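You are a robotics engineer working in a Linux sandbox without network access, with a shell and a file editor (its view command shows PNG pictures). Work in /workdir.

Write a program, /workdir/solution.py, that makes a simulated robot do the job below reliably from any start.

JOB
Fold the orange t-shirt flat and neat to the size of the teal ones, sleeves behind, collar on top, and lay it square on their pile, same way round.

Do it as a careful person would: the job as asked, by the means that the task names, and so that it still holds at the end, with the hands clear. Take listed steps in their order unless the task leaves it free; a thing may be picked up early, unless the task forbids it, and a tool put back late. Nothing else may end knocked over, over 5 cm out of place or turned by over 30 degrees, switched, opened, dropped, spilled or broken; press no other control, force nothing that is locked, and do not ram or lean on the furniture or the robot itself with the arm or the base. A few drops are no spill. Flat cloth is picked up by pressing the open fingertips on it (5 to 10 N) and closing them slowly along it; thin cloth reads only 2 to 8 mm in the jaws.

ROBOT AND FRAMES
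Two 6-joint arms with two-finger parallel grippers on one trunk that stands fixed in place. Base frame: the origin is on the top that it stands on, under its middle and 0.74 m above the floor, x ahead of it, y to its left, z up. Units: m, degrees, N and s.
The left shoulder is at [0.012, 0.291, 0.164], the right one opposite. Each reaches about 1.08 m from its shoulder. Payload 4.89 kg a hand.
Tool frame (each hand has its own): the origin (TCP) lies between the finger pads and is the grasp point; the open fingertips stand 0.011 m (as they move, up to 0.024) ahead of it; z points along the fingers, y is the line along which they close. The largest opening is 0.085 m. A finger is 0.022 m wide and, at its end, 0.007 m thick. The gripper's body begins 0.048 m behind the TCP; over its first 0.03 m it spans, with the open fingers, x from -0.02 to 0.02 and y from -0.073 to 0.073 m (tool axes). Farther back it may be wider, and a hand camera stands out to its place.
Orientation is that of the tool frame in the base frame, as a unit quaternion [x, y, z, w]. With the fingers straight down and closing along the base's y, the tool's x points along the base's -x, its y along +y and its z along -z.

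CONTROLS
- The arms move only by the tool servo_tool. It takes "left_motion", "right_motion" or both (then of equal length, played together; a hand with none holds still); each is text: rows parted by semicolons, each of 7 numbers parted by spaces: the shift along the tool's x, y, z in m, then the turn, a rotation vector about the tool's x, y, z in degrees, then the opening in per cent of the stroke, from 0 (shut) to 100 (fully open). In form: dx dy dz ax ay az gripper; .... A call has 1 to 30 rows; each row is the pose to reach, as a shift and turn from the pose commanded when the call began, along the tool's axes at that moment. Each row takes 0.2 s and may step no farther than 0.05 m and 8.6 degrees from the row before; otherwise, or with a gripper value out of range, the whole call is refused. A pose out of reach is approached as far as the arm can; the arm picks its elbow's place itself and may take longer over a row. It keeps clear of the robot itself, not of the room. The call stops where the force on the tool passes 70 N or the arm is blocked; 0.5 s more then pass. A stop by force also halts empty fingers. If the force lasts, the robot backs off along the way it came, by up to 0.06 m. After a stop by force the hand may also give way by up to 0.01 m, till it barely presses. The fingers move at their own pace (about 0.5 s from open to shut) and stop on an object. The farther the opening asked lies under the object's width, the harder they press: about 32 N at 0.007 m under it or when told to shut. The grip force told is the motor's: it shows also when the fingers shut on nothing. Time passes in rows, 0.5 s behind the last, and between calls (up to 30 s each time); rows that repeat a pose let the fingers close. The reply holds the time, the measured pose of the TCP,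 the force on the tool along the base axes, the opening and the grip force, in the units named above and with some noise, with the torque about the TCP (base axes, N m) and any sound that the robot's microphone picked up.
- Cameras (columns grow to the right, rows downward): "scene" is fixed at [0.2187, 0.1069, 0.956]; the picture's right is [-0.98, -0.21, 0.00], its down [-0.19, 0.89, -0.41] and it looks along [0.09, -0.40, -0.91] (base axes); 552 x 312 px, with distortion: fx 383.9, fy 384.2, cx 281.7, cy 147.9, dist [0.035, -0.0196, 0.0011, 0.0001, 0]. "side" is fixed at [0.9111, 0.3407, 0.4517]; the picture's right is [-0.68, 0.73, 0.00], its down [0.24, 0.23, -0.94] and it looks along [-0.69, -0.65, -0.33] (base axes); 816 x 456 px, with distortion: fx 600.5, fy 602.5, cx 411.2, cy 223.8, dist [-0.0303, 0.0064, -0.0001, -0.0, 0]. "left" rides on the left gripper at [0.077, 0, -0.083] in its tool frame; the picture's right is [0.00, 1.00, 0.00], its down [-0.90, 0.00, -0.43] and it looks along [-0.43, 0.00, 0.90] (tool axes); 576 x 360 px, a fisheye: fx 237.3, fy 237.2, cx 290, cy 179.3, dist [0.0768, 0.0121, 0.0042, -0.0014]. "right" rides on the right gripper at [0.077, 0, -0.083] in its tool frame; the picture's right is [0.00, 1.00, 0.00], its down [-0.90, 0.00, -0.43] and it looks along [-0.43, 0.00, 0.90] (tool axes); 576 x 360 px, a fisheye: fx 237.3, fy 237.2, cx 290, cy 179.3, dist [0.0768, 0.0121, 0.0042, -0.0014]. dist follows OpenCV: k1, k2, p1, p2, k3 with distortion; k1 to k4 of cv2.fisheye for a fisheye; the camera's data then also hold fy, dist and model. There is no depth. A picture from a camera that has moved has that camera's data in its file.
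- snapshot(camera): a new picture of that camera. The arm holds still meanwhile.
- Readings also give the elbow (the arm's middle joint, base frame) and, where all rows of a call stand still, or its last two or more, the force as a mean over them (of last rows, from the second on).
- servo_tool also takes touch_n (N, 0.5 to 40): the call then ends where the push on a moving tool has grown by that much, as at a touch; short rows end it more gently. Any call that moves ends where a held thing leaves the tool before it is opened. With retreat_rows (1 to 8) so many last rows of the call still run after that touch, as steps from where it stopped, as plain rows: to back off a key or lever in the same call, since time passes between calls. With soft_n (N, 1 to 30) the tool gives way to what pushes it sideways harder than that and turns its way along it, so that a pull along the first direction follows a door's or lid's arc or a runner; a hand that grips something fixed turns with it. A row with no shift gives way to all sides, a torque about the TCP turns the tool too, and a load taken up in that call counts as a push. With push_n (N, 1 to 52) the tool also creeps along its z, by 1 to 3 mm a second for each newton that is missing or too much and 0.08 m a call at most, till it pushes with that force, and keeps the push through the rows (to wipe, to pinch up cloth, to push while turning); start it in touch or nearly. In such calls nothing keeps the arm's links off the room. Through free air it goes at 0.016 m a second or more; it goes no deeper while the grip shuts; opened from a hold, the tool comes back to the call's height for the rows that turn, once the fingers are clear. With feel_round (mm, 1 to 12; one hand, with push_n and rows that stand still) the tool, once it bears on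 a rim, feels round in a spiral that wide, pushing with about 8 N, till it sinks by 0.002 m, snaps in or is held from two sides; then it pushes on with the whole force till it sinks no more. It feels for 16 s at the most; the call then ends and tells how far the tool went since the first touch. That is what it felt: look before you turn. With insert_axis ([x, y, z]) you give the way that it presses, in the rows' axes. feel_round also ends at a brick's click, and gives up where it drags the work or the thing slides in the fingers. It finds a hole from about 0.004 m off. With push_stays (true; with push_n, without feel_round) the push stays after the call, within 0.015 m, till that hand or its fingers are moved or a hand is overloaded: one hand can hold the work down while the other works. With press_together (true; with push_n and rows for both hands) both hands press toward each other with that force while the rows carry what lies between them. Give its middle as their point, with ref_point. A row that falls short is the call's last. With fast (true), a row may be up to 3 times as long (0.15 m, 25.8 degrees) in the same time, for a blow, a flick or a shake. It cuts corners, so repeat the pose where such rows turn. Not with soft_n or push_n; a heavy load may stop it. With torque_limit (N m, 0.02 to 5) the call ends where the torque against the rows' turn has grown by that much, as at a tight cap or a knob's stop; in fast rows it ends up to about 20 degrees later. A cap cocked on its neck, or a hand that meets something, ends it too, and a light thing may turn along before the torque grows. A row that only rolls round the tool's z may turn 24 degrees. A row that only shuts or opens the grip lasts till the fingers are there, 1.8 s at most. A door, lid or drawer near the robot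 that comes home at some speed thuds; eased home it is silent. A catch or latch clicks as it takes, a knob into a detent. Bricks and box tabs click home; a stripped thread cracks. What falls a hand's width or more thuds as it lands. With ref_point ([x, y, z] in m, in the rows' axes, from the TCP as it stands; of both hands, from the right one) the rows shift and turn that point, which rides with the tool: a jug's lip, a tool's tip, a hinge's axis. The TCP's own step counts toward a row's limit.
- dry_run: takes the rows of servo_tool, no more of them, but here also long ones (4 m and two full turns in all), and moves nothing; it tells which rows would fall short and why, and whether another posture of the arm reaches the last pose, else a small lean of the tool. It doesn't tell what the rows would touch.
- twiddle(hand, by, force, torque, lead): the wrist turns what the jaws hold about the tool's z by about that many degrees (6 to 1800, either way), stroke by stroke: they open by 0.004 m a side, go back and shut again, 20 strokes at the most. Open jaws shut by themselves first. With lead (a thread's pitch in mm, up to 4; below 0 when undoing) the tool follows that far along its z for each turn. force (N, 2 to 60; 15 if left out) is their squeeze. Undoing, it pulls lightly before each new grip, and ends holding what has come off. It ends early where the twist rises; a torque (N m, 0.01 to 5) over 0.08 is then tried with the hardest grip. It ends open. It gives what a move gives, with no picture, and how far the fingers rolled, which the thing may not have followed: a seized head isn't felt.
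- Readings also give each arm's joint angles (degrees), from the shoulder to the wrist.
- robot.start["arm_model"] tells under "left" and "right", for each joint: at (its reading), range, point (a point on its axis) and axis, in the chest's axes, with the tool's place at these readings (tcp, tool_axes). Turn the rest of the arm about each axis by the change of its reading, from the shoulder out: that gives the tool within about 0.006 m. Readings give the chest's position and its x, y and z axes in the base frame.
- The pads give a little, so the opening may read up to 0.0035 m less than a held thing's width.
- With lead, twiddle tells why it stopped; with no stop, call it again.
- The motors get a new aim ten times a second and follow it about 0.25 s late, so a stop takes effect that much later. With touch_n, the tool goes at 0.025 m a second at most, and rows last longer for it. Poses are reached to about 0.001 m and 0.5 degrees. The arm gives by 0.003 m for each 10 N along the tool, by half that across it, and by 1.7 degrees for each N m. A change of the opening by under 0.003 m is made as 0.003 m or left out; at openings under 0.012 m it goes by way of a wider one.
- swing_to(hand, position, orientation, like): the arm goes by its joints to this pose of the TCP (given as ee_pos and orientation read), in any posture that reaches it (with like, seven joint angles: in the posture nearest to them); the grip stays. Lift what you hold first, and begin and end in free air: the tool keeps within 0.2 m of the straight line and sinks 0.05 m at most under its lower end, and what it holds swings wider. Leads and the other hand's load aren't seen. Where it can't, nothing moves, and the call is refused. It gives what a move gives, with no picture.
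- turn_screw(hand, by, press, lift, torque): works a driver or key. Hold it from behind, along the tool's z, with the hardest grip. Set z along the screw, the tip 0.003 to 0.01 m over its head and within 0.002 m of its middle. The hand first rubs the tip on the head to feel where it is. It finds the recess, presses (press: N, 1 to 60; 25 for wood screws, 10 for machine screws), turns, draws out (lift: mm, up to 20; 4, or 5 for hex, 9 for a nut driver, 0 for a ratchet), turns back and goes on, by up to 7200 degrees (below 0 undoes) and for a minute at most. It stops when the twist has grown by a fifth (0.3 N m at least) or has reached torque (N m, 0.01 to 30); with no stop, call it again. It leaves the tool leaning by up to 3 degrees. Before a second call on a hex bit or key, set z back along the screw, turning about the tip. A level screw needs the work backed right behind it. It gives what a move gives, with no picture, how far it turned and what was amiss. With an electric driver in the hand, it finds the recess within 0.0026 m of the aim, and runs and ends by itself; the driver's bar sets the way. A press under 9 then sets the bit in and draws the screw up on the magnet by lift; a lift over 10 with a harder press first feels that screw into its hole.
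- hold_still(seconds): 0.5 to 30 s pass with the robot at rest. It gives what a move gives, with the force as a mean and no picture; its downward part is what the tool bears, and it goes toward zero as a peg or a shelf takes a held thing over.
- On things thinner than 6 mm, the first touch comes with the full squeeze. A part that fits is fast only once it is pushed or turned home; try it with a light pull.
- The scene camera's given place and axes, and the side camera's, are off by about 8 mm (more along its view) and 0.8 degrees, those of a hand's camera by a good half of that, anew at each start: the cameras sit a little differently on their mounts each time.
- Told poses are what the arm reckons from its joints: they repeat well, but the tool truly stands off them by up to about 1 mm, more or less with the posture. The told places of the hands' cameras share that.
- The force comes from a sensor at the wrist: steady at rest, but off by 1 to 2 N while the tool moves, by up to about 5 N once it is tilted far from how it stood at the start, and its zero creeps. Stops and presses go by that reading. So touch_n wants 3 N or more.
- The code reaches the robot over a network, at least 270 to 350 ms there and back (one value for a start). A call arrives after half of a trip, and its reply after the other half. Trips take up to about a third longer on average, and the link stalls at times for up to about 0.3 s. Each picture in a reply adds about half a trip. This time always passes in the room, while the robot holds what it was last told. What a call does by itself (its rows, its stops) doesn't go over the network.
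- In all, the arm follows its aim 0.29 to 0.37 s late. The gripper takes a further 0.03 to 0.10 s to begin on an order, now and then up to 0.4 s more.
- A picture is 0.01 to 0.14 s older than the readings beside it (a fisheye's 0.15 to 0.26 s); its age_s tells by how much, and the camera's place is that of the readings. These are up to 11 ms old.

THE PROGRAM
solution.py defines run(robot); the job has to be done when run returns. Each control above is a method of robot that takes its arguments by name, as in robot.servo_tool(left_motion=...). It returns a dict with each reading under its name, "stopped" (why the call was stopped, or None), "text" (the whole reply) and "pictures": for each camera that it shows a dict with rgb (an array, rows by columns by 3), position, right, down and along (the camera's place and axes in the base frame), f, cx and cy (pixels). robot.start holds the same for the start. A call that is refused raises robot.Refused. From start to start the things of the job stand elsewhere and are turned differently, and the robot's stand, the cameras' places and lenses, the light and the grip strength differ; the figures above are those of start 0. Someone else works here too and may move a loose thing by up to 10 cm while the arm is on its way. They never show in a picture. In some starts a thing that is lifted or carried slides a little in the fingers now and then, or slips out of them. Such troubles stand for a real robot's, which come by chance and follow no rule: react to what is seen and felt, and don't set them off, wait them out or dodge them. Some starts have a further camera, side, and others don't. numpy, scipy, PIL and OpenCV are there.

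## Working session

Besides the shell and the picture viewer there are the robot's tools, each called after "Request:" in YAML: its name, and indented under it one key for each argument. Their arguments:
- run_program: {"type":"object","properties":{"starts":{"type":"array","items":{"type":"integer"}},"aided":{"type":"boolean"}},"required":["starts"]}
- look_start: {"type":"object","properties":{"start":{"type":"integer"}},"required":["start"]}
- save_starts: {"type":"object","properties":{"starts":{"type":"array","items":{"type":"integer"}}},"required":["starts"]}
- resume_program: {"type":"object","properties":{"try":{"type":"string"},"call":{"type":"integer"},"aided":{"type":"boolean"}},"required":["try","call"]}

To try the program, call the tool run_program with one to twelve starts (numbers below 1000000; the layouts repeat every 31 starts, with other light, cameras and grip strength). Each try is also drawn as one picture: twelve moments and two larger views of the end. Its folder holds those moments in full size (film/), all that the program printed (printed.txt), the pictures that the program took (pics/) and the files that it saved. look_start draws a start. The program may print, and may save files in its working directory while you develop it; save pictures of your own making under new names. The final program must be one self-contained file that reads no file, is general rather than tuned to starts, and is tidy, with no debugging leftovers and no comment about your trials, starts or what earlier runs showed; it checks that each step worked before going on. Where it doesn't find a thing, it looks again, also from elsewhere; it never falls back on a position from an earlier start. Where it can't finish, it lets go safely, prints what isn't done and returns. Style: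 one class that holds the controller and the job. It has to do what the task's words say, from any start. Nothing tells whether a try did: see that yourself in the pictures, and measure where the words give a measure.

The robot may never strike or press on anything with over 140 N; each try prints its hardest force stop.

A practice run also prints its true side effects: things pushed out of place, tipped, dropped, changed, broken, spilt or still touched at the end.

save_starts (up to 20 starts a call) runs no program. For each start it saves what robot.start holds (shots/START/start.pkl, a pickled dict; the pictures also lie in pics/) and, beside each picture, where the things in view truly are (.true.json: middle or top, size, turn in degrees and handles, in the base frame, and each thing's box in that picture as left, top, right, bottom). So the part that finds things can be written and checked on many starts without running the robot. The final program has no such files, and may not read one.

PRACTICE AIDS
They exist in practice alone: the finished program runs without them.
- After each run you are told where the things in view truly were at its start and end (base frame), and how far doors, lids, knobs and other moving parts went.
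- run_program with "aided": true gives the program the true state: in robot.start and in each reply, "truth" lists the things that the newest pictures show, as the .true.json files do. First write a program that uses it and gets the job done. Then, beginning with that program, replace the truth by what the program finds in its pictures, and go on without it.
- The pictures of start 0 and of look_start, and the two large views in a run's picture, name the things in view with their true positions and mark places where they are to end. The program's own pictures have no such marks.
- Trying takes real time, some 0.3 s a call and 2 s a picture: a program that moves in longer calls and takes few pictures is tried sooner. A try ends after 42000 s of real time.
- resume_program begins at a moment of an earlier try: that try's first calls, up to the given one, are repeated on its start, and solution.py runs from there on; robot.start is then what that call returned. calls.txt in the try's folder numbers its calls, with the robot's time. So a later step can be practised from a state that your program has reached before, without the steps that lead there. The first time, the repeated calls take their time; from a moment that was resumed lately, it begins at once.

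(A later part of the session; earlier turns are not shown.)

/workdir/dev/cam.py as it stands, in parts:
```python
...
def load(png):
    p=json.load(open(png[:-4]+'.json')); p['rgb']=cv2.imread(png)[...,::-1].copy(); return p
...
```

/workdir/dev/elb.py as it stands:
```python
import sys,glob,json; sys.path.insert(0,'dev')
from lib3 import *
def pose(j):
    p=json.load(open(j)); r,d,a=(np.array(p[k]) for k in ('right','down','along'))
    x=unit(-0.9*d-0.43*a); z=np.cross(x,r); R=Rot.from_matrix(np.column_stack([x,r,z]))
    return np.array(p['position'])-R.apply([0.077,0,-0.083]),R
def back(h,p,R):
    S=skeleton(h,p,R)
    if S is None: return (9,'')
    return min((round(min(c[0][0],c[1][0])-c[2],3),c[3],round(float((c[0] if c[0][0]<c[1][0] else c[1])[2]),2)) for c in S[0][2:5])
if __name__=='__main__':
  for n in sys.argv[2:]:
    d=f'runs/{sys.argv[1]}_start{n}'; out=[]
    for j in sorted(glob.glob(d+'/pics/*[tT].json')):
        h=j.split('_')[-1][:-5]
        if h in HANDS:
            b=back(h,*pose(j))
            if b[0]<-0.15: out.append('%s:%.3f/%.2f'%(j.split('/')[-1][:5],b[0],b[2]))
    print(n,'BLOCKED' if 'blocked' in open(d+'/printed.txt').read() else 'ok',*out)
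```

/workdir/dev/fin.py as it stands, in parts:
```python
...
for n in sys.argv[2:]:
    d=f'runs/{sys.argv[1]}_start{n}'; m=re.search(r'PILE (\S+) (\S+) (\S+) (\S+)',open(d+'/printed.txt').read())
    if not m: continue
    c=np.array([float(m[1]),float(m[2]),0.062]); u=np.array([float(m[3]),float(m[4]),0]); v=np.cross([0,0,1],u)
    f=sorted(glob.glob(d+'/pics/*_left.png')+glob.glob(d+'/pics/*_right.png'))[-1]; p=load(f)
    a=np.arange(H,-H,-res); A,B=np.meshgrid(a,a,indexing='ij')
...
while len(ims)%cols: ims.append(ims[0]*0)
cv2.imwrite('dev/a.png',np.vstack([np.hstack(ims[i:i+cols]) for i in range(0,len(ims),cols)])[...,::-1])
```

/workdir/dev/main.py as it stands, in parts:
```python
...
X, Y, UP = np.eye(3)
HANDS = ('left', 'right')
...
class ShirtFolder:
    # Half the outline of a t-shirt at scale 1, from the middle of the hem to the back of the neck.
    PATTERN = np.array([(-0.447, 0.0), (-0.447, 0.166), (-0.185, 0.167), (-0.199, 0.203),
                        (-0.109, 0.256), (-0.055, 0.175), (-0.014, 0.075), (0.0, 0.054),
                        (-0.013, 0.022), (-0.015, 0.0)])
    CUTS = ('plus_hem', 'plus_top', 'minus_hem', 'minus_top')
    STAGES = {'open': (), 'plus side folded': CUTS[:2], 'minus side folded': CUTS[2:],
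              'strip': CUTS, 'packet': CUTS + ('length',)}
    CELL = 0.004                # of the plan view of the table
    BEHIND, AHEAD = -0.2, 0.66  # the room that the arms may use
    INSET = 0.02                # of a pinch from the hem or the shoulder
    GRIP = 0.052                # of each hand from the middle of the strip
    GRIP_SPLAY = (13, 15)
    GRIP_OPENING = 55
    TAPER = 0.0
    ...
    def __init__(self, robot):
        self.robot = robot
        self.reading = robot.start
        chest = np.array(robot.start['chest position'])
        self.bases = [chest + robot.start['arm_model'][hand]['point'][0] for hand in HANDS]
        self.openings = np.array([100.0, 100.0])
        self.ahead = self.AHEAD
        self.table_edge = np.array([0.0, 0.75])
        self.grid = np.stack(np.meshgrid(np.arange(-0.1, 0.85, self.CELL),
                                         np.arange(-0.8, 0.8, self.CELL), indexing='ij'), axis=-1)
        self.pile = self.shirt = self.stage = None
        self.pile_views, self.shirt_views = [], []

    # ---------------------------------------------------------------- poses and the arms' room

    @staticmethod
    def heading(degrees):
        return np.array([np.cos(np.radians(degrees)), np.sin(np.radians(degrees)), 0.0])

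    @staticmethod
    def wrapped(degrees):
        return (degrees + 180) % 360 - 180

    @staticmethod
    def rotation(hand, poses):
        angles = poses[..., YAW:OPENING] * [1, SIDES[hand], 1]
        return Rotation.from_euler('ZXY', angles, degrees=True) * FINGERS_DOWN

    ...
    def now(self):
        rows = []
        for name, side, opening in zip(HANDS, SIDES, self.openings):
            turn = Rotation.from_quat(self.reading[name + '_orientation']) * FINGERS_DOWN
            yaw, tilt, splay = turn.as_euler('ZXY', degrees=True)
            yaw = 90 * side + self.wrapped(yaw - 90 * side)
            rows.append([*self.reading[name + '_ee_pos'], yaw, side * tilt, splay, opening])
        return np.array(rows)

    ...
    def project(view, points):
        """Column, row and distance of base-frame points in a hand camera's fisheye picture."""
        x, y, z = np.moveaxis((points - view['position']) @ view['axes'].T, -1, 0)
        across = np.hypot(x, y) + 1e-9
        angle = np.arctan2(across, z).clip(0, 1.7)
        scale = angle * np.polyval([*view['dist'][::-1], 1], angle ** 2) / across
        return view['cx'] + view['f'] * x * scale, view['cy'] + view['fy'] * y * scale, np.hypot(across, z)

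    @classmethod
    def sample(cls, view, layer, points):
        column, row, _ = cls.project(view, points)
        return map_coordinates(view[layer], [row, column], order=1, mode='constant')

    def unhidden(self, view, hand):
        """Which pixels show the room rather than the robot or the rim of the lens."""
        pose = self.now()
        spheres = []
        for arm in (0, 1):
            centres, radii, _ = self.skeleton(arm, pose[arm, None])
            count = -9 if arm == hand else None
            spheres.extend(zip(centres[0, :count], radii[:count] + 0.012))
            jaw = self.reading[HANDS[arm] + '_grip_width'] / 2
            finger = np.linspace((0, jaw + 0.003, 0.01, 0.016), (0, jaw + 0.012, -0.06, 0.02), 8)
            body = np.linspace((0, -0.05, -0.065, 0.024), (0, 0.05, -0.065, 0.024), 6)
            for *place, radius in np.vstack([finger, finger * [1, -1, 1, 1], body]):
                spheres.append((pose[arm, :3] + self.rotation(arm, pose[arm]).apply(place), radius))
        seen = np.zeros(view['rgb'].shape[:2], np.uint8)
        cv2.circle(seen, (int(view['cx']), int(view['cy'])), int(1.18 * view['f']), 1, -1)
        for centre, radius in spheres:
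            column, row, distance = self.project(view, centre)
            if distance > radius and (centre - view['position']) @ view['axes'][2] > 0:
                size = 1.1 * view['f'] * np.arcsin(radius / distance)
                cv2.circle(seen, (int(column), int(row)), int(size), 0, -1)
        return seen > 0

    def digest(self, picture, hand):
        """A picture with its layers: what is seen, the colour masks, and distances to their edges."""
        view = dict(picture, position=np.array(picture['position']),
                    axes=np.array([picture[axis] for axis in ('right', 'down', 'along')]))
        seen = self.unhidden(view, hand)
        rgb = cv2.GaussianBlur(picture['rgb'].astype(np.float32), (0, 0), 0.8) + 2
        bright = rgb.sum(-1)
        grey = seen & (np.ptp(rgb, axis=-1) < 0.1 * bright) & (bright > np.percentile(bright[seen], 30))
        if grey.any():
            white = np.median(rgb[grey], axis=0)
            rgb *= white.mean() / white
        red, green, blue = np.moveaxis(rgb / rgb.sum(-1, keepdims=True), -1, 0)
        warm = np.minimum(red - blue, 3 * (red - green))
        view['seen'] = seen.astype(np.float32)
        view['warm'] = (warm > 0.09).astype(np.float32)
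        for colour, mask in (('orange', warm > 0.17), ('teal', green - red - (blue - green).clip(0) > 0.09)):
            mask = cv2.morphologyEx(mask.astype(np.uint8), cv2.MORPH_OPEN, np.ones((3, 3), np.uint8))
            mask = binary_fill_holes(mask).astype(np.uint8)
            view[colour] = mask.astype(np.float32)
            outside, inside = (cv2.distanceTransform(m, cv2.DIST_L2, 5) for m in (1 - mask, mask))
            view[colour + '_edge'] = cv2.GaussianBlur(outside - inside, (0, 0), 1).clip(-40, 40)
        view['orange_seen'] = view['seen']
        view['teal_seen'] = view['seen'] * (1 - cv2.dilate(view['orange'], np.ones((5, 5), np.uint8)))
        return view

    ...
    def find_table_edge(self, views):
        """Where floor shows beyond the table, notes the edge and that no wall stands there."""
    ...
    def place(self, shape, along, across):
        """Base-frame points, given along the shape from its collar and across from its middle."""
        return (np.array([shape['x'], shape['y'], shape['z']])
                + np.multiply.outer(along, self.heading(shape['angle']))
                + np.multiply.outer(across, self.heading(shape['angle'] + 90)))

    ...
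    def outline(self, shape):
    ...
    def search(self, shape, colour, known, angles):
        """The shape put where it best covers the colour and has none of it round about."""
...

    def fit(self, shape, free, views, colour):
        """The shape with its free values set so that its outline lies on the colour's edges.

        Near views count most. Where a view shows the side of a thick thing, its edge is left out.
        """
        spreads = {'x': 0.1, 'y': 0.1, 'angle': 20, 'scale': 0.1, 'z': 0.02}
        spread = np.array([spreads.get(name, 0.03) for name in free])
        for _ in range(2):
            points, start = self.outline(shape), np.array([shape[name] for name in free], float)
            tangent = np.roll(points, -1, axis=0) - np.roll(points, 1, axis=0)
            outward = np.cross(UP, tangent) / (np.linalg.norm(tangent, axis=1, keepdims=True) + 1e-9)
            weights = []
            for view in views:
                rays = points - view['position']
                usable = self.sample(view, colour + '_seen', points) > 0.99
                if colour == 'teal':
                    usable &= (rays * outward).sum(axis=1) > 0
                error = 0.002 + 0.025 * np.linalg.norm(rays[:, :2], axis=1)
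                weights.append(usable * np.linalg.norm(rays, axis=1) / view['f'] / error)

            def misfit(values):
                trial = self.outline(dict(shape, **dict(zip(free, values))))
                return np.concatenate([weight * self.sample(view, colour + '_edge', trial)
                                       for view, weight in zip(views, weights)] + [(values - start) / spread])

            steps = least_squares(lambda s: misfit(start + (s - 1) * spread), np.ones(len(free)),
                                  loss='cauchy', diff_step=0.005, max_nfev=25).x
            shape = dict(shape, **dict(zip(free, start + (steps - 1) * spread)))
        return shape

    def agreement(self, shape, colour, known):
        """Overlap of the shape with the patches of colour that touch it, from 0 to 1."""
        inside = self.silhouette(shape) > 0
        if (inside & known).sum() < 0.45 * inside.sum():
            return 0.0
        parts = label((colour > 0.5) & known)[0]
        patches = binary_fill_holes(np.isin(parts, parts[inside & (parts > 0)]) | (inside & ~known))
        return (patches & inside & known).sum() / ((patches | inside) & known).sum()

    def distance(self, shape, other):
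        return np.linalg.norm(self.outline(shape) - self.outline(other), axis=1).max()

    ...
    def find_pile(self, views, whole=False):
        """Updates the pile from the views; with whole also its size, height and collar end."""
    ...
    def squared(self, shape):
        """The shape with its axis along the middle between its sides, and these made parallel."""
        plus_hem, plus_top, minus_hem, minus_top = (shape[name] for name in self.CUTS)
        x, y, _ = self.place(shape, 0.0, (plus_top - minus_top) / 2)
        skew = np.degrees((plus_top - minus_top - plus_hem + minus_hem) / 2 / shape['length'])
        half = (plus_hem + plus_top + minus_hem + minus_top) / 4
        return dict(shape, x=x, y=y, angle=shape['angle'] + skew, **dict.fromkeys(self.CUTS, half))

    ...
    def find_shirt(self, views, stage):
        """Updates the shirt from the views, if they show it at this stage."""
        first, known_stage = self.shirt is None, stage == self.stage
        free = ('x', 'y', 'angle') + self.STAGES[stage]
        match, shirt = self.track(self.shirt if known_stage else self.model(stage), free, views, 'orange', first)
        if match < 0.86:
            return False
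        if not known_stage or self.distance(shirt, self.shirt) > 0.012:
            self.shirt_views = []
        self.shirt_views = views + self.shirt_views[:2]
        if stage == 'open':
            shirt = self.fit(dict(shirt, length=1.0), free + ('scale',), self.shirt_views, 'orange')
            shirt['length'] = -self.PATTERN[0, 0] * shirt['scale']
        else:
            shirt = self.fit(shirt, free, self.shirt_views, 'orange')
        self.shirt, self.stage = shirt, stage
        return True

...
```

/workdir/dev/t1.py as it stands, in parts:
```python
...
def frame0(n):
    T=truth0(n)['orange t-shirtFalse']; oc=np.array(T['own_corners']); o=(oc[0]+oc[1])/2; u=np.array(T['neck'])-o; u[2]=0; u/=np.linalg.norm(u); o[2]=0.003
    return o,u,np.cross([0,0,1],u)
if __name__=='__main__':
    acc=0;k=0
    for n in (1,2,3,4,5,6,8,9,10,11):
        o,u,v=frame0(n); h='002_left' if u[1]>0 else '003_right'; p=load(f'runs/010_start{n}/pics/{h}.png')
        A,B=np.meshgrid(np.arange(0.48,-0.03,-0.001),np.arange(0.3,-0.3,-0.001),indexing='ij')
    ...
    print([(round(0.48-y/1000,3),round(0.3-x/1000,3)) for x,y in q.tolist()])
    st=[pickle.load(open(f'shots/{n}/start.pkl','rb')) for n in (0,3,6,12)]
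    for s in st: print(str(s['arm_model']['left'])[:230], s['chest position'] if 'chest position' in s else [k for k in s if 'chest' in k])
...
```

```bash
cd /workdir && cat > dev/t2.py <<'E'
# offline perception test on recorded pictures
import sys,time; sys.path.insert(0,'dev')
from main import *
import pickle,glob,json,re
from cam import load
from t1 import truth0,frame0
from elb import pose as campose
class R:
    def __init__(s,n): s.start=pickle.load(open(f'shots/{n}/start.pkl','rb'))
def views(F,files,w=0.085):
    rd=dict(F.robot.start)
    for f in files:
        h=f.split('_')[-1][:-4]; p,Rm=campose(f[:-4]+'.json'); rd[h+'_ee_pos']=p; rd[h+'_orientation']=Rm.as_quat(); rd[h+'_grip_width']=w
    F.reading=rd
    return [F.digest(load(f),HANDS.index(f.split('_')[-1][:-4])) for f in files]
def draw(F,v,shapes):
    im=v['rgb'].copy(); im[v['seen']==0]//=2; im[v['seen']==0,2]+=60
    for sh in shapes:
        if sh: c,r,_=F.project(v,F.outline(sh)); cv2.polylines(im,[np.int32(np.c_[c,r]*8)],True,(0,0,255),1,cv2.LINE_AA,3)
    return im[...,::-1]
if __name__=='__main__':
  ims=[]
  for n in map(int,sys.argv[1:]):
    d=f'runs/010_start{n}'; L=sorted(glob.glob(d+'/pics/*_left.png')+glob.glob(d+'/pics/*_right.png'))[2:]
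    F=ShirtFolder(R(n)); t=time.time(); V=views(F,L[:2]); F.find_table_edge(V); ok=F.find_shirt(V,'open'); ok2=F.find_pile(V); t=time.time()-t
    o,u,v=frame0(n); e=lambda: (np.round(1000*(F.place(F.shirt,-F.shirt['length'],0.)-o)[:2]),np.round(1000*(F.place(F.shirt,0.,0.)-o-0.447*u)[:2]),round(F.shirt['scale'],3))
    print(n,'%.1fs'%t,ok,ok2,np.round(F.table_edge,3),*e(),end=' | ')
    ims.append(draw(F,V[0],[F.shirt,F.pile]))
    V=views(F,L[2:4]); ok=F.find_shirt(V,'open'); print(ok,*e(),end=' | ')
    m=re.search(r'PILE (\S+) (\S+) (\S+) (\S+)',open(d+'/printed.txt').read()); pc=np.array([float(m[1]),float(m[2])]); pa=np.degrees(np.arctan2(float(m[4]),float(m[3])))
    V=views(F,L[10:11]); ok=F.find_pile(V,whole=True); P=F.pile
    print(ok,np.round(1000*(F.place(P,-P['length']/2,0.)[:2]-pc)),'%.1f w%.3f l%.3f z%.3f'%(F.wrapped(P['angle']-pa),2*P['plus_top'],P['length'],P['z']))
    ims.append(draw(F,V[0],[F.pile]))
    for k,st in ((6,'plus side folded' if u[1]<0 else 'minus side folded'),(8,'strip')):
        V=views(F,L[k:k+2]); ok=F.find_shirt(V,st); S=F.shirt
        print('     ',st[:5],ok,'neck',np.round(F.place(S,-0.014,0.)[:2],3),'%.1f'%F.wrapped(S['angle']),[round(float(S[c]),3) for c in F.STAGES[st]],end='')
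    print('  true necks',re.findall(r'neck \[(\S+), (\S+),',open(d+'/printed.txt').read())[:2])
    ims.append(draw(F,V[1],[F.shirt]))
  ims=[cv2.resize(i,(448,280),interpolation=cv2.INTER_AREA) for i in ims[:9]]
  cv2.imwrite('dev/a.png',np.vstack([np.hstack(ims[i:i+3]) for i in range(0,len(ims),3)]))
E
python dev/t2.py 3 9 6 0 1 2 4 5 8 10 11
```

```text
3 0.9s True True [-0.011  0.56 ] [-3.  2.] [-1. -4.] 1.012 | True [-4.  2.] [-1. -4.] 1.013 | True [-5. -4.] -0.4 w0.217 l0.264 z-0.041
      plus  True neck [ 0.404 -0.301] -89.0 [0.085, 0.09]      strip True neck [ 0.396 -0.299] -86.3 [0.077, 0.071, 0.103, 0.11]  true necks [('0.405', '-0.297'), ('0.378', '-0.292')]
9 0.8s True True [-0.012  0.612] [-6. -1.] [-2.  1.] 0.996 | True [-5. -3.] [-2.  1.] 0.992 | True [-8. -3.] 0.2 w0.170 l0.211 z0.038
      plus  True neck [ 0.39  -0.329] -89.4 [0.087, 0.095]      strip True neck [ 0.397 -0.328] -86.9 [0.069, 0.069, 0.108, 0.112]  true necks [('0.398', '-0.327'), ('0.378', '-0.322')]
6 0.9s True True [0.   0.75] [3. 4.] [3. 0.] 0.991 | True [3. 4.] [3. 1.] 0.992 | True [2. 5.] -0.5 w0.180 l0.222 z0.022
      minus True neck [0.388 0.288] 91.4 [0.09, 0.096]      strip True neck [0.375 0.291] 90.6 [0.107, 0.112, 0.087, 0.082]  true necks [('0.386', '0.285'), ('0.359', '0.284')]
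0 0.9s True True [0.    0.604] [-5. -0.] [-5. -1.] 1.001 | True [-4. -2.] [-3. -1.] 0.998 | True [-9.  2.] 2.4 w0.214 l0.262 z-0.035
      plus  True neck [ 0.393 -0.308] -90.2 [0.086, 0.087]      strip True neck [ 0.383 -0.307] -87.7 [0.088, 0.07, 0.095, 0.107]  true necks [('0.397', '-0.306'), ('0.37', '-0.302')]
1 1.0s True True [0.    0.564] [-0. -2.] [ -2. -11.] 1.021 | True [-3.  2.] [ -2. -11.] 1.027 | True [0. 4.] 0.2 w0.178 l0.218 z0.030
      plus  True neck [ 0.4   -0.313] -90.1 [0.086, 0.088]      strip True neck [ 0.382 -0.314] -88.4 [0.086, 0.078, 0.094, 0.105]  true necks [('0.398', '-0.301'), ('0.368', '-0.299')]
2 1.0s True True [0.   0.75] [4. 2.] [-1. -5.] 0.983 | True [4. 2.] [-0. -4.] 0.985 | True [5. 3.] -0.3 w0.182 l0.224 z0.025
      minus True neck [0.385 0.262] 91.5 [0.095, 0.093]      strip True neck [0.376 0.265] 91.0 [0.093, 0.11, 0.087, 0.075]  true necks [('0.387', '0.263'), ('0.361', '0.262')]
4 1.0s True True [0.   0.75] [-1.  3.] [ 1. -1.] 0.992 | True [-0.  3.] [ 1. -0.] 0.993 | True [ 0. 11.] -0.5 w0.216 l0.262 z-0.039
      minus True neck [0.387 0.251] 90.9 [0.091, 0.098]      strip True neck [0.38  0.253] 89.1 [0.096, 0.106, 0.081, 0.073]  true necks [('0.388', '0.249'), ('0.365', '0.246')]
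5 0.8s True False [0.    0.616] [4. 4.] [7. 4.] 0.999 | True [3. 3.] [7. 4.] 0.998 | True [-1.  6.] 1.7 w0.201 l0.260 z-0.032
      plus  True neck [ 0.401 -0.2  ] -89.8 [0.086, 0.086]      strip True neck [ 0.393 -0.2  ] -87.5 [0.082, 0.063, 0.098, 0.107]  true necks [('0.397', '-0.203'), ('0.368', '-0.199')]
8 0.9s True True [0.    0.608] [-2. -5.] [-2.  1.] 0.987 | True [-2. -5.] [-2.  1.] 0.986 | True [ 0. -6.] 0.1 w0.178 l0.220 z0.024
      plus  True neck [ 0.396 -0.284] -90.5 [0.088, 0.088]      strip True neck [ 0.39  -0.286] -87.9 [0.088, 0.071, 0.096, 0.108]  true necks [('0.402', '-0.283'), ('0.375', '-0.28')]
10 1.0s True True [-0.012  0.62 ] [-3.  1.] [-0. -9.] 1.023 | True [-3.  0.] [-0. -9.] 1.019 | True [-0. -0.] 0.3 w0.176 l0.216 z0.032
      plus  True neck [ 0.398 -0.328] -89.7 [0.089, 0.095]      strip True neck [ 0.394 -0.333] -88.0 [0.083, 0.072, 0.099, 0.117]  true necks [('0.398', '-0.318'), ('0.371', '-0.317')]
11 0.9s True True [0.017 0.564] [0. 3.] [-3.  1.] 1.006 | True [-0.  3.] [-3. -0.] 1.007 | True [1. 1.] -0.4 w0.214 l0.261 z-0.026
      plus  True neck [ 0.394 -0.266] -89.9 [0.097, 0.089]      strip True neck [ 0.4   -0.263] -87.0 [0.085, 0.065, 0.102, 0.114]  true necks [('0.397', '-0.264'), ('0.378', '-0.257')]
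```

View /workdir/dev/a.png

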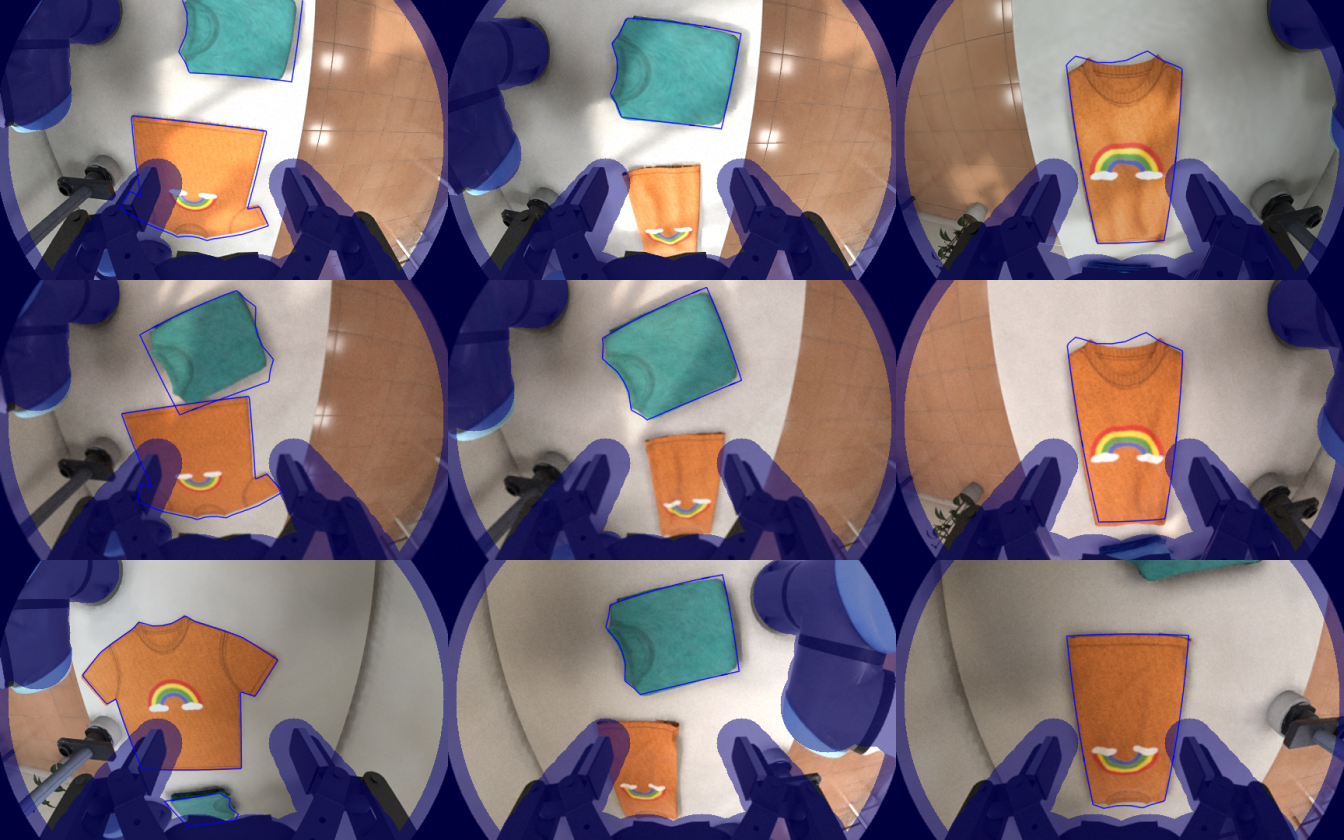

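```bash
cd /workdir && python - <<'E'
s=open('dev/main.py').read()
def rep(a,b,cnt=1):
    global s
    assert s.count(a)>=1,a
    s=s.replace(a,b)
rep('''    @staticmethod
    def project(view, points):
        """Column, row and distance of base-frame points in a hand camera's fisheye picture."""
        x, y, z = np.moveaxis((points - view['position']) @ view['axes'].T, -1, 0)
''','''    def project(self, view, points):
        """Column, row and distance of base-frame points in a hand camera's fisheye picture."""
        shift, turn = self.mounts[view['hand']]
        rays = (points - view['position']) @ view['axes'].T - shift
        x, y, z = np.moveaxis(rays + np.cross(rays, turn), -1, 0)
''')
rep('''    @classmethod
    def sample(cls, view, layer, points):
        column, row, _ = cls.project(view, points)
''','''    def sample(self, view, layer, points):
        column, row, _ = self.project(view, points)
''')
rep("        self.ahead = self.AHEAD\n","        self.ahead = self.AHEAD\n        self.mounts = np.zeros((2, 2, 3))\n")
rep("view = dict(picture, position","view = dict(picture, hand=hand, position")
rep("def unhidden(self, view, hand):","def unhidden(self, view):"); rep("self.unhidden(view, hand)","self.unhidden(view)"); rep("-9 if arm == hand else","-9 if arm == view['hand'] else")
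a=s.index("    def fit(self"); b=s.index("    def agreement")
s=s[:a]+'''    def fit(self, shape, free, views, colour, calibrate=False):
        """The shape with its free values set so that its outline lies on the colour's edges.

        Near views count most, and an edge that shows the side of the pile is left out. To calibrate
        is to fit also how far each camera sits off its told place.
        """
        spread = [{'x': 0.1, 'y': 0.1, 'angle': 20, 'scale': 0.1}.get(name, 0.03) for name in free]
        usual = [shape[name] for name in free]
        if calibrate:
            spread, usual = spread + [0.003, 0.003, 0.005, 0.005, 0.005, 0.005] * 2, usual + [0] * 12

        def adopt(steps):
            values = usual + (steps - 1) * spread
            if calibrate:
                self.mounts = values[len(free):].reshape(2, 2, 3)
            return dict(shape, **dict(zip(free, values)))

        def misfit(steps, weights):
            points = self.outline(adopt(steps))
            offsets = [weight * self.sample(view, colour + '_edge', points) for view, weight in zip(views, weights)]
            return np.r_[np.arcsinh(np.concatenate(offsets)) / 2, steps - 1]

        steps = np.ones(len(spread))
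        for _ in range(2):
            points, weights = self.outline(adopt(steps)), []
            outward = np.cross(UP, np.roll(points, -1, axis=0) - np.roll(points, 1, axis=0))
            for view in views:
                rays = points - view['position']
                usable = self.sample(view, colour + '_seen', points) > 0.99
                if colour == 'teal':
                    usable &= (rays * outward).sum(axis=1) > 0
                error = 0.0015 + 0.01 * np.linalg.norm(rays[:, :2], axis=1)
                weights.append(usable * np.linalg.norm(rays, axis=1) / view['f'] / error)
            steps = least_squares(misfit, steps, args=(weights,), diff_step=0.005, max_nfev=20).x
        return adopt(steps)

'''+s[b:]
rep("""        if not known_stage or self.distance(shirt, self.shirt) > 0.012:
            self.shirt_views = []
        self.shirt_views = views + self.shirt_views[:2]
        if stage == 'open':
            shirt = self.fit(dict(shirt, length=1.0), free + ('scale',), self.shirt_views, 'orange')
""","""        if not known_stage or self.distance(shirt, self.shirt) > (0.025 if stage == 'open' else 0.012):
            self.shirt_views = []
        self.shirt_views = views + self.shirt_views[:4]
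        if stage == 'open':
            shirt = self.fit(dict(shirt, length=1.0), free + ('scale',), self.shirt_views, 'orange', True)
""")
rep("""        else:
            shirt = self.fit(shirt, free, self.shirt_views, 'orange')
""","""        else:
            shirt = self.fit(self.squared(shirt) if stage == 'strip' else shirt, free, self.shirt_views, 'orange')
""")
open('dev/main.py','w').write(s)
s=open('dev/t2.py').read()
rep("F.find_table_edge(V); ok=F.find_shirt(V,'open');","F.find_table_edge(V); ok=F.find_shirt(V,'open'); F.shirt_views+=views(F,[d+'/pics/000_left.png',d+'/pics/000_right.png']);")
rep("V=views(F,L[10:11]); ok=F.find_pile(V,whole=True)","F.pile_views+=views(F,L[2:4]); V=views(F,L[10:11]); ok=F.find_pile(V,whole=True)")
rep("print(n,'%.1fs'%t,ok,ok2,np.round(F.table_edge,3),*e(),end=' | ')","print(n,ok,ok2,end=' ')")
rep("ok=F.find_shirt(V,'open'); print(ok,*e(),end=' | ')","t=time.time(); ok=F.find_shirt(V,'open'); print(ok,*e(),'%.1fs'%(time.time()-t),end=' | ')")
open('dev/t2.py','w').write(s)
E
python dev/t2.py 3 9 6 0 1 2 4 5 8 10 11
```

```text
3 True True True [ 0. -1.] [ 2. -2.] 1.002 0.3s | True [-0.  2.] -0.3 w0.179 l0.221 z0.035
      plus  True neck [ 0.404 -0.299] -88.8 [0.094, 0.09]      strip True neck [ 0.393 -0.297] -86.1 [0.089, 0.076, 0.096, 0.105]  true necks [('0.405', '-0.297'), ('0.378', '-0.292')]
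9 True True True [-1. -2.] [ 2. -1.] 1.0 0.1s | True [-1.  0.] 0.4 w0.180 l0.221 z0.030
      plus  True neck [ 0.398 -0.33 ] -89.0 [0.096, 0.088]      strip True neck [ 0.394 -0.328] -86.7 [0.085, 0.073, 0.099, 0.104]  true necks [('0.398', '-0.327'), ('0.378', '-0.322')]
6 True True True [1. 2.] [3. 1.] 0.999 0.3s | True [1. 0.] -0.3 w0.181 l0.224 z0.027
      minus True neck [0.39  0.288] 91.0 [0.094, 0.096]      strip True neck [0.375 0.291] 90.5 [0.109, 0.112, 0.089, 0.084]  true necks [('0.386', '0.285'), ('0.359', '0.284')]
0 True True True [-0. -1.] [ 2. -0.] 1.001 0.2s | True [1. 2.] 1.7 w0.180 l0.222 z0.029
      plus  True neck [ 0.397 -0.308] -89.9 [0.092, 0.089]      strip True neck [ 0.387 -0.307] -87.6 [0.09, 0.072, 0.096, 0.108]  true necks [('0.397', '-0.306'), ('0.37', '-0.302')]
1 True True True [-1. -3.] [ 1. -2.] 0.999 0.3s | True [ 0. -0.] 0.0 w0.178 l0.218 z0.034
      plus  True neck [ 0.397 -0.304] -89.7 [0.093, 0.089]      strip True neck [ 0.381 -0.305] -88.5 [0.088, 0.078, 0.095, 0.104]  true necks [('0.398', '-0.301'), ('0.368', '-0.299')]
2 True True True [0. 2.] [2. 1.] 0.998 0.3s | True [1. 0.] -0.3 w0.180 l0.223 z0.029
      minus True neck [0.389 0.266] 90.9 [0.095, 0.096]      strip True neck [0.375 0.27 ] 91.1 [0.096, 0.107, 0.084, 0.082]  true necks [('0.387', '0.263'), ('0.361', '0.262')]
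4 True True True [-0.  2.] [2. 2.] 0.999 0.1s | True [0. 6.] -0.5 w0.208 l0.253 z-0.020
      minus True neck [0.389 0.252] 90.7 [0.092, 0.096]      strip True neck [0.378 0.253] 89.2 [0.094, 0.103, 0.084, 0.076]  true necks [('0.388', '0.249'), ('0.365', '0.246')]
5 True False True [ 1. -1.] [ 2. -1.] 0.999 0.3s | True [-2.  1.] 1.2 w0.194 l0.248 z-0.007
      plus  True neck [ 0.397 -0.205] -89.7 [0.094, 0.089]      strip True neck [ 0.385 -0.205] -87.6 [0.089, 0.068, 0.095, 0.106]  true necks [('0.397', '-0.203'), ('0.368', '-0.199')]
8 True True True [-0. -2.] [ 1. -3.] 1.0 0.2s | True [2. 0.] 0.3 w0.179 l0.221 z0.032
      plus  True neck [ 0.401 -0.287] -90.0 [0.094, 0.088]      strip True neck [ 0.389 -0.288] -87.6 [0.095, 0.077, 0.094, 0.106]  true necks [('0.402', '-0.283'), ('0.375', '-0.28')]
10 True True True [ 0. -1.] [ 2. -2.] 1.001 0.2s | True [1. 0.] 0.2 w0.180 l0.219 z0.031
      plus  True neck [ 0.399 -0.321] -89.2 [0.095, 0.089]      strip True neck [ 0.389 -0.325] -87.9 [0.091, 0.074, 0.095, 0.109]  true necks [('0.398', '-0.318'), ('0.371', '-0.317')]
11 True True True [1. 1.] [ 1. -1.] 1.005 0.3s | True [2. 1.] -0.3 w0.202 l0.247 z-0.005
      plus  True neck [ 0.397 -0.266] -89.6 [0.098, 0.091]      strip True neck [ 0.397 -0.263] -86.8 [0.089, 0.072, 0.097, 0.109]  true necks [('0.397', '-0.264'), ('0.378', '-0.257')]
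```

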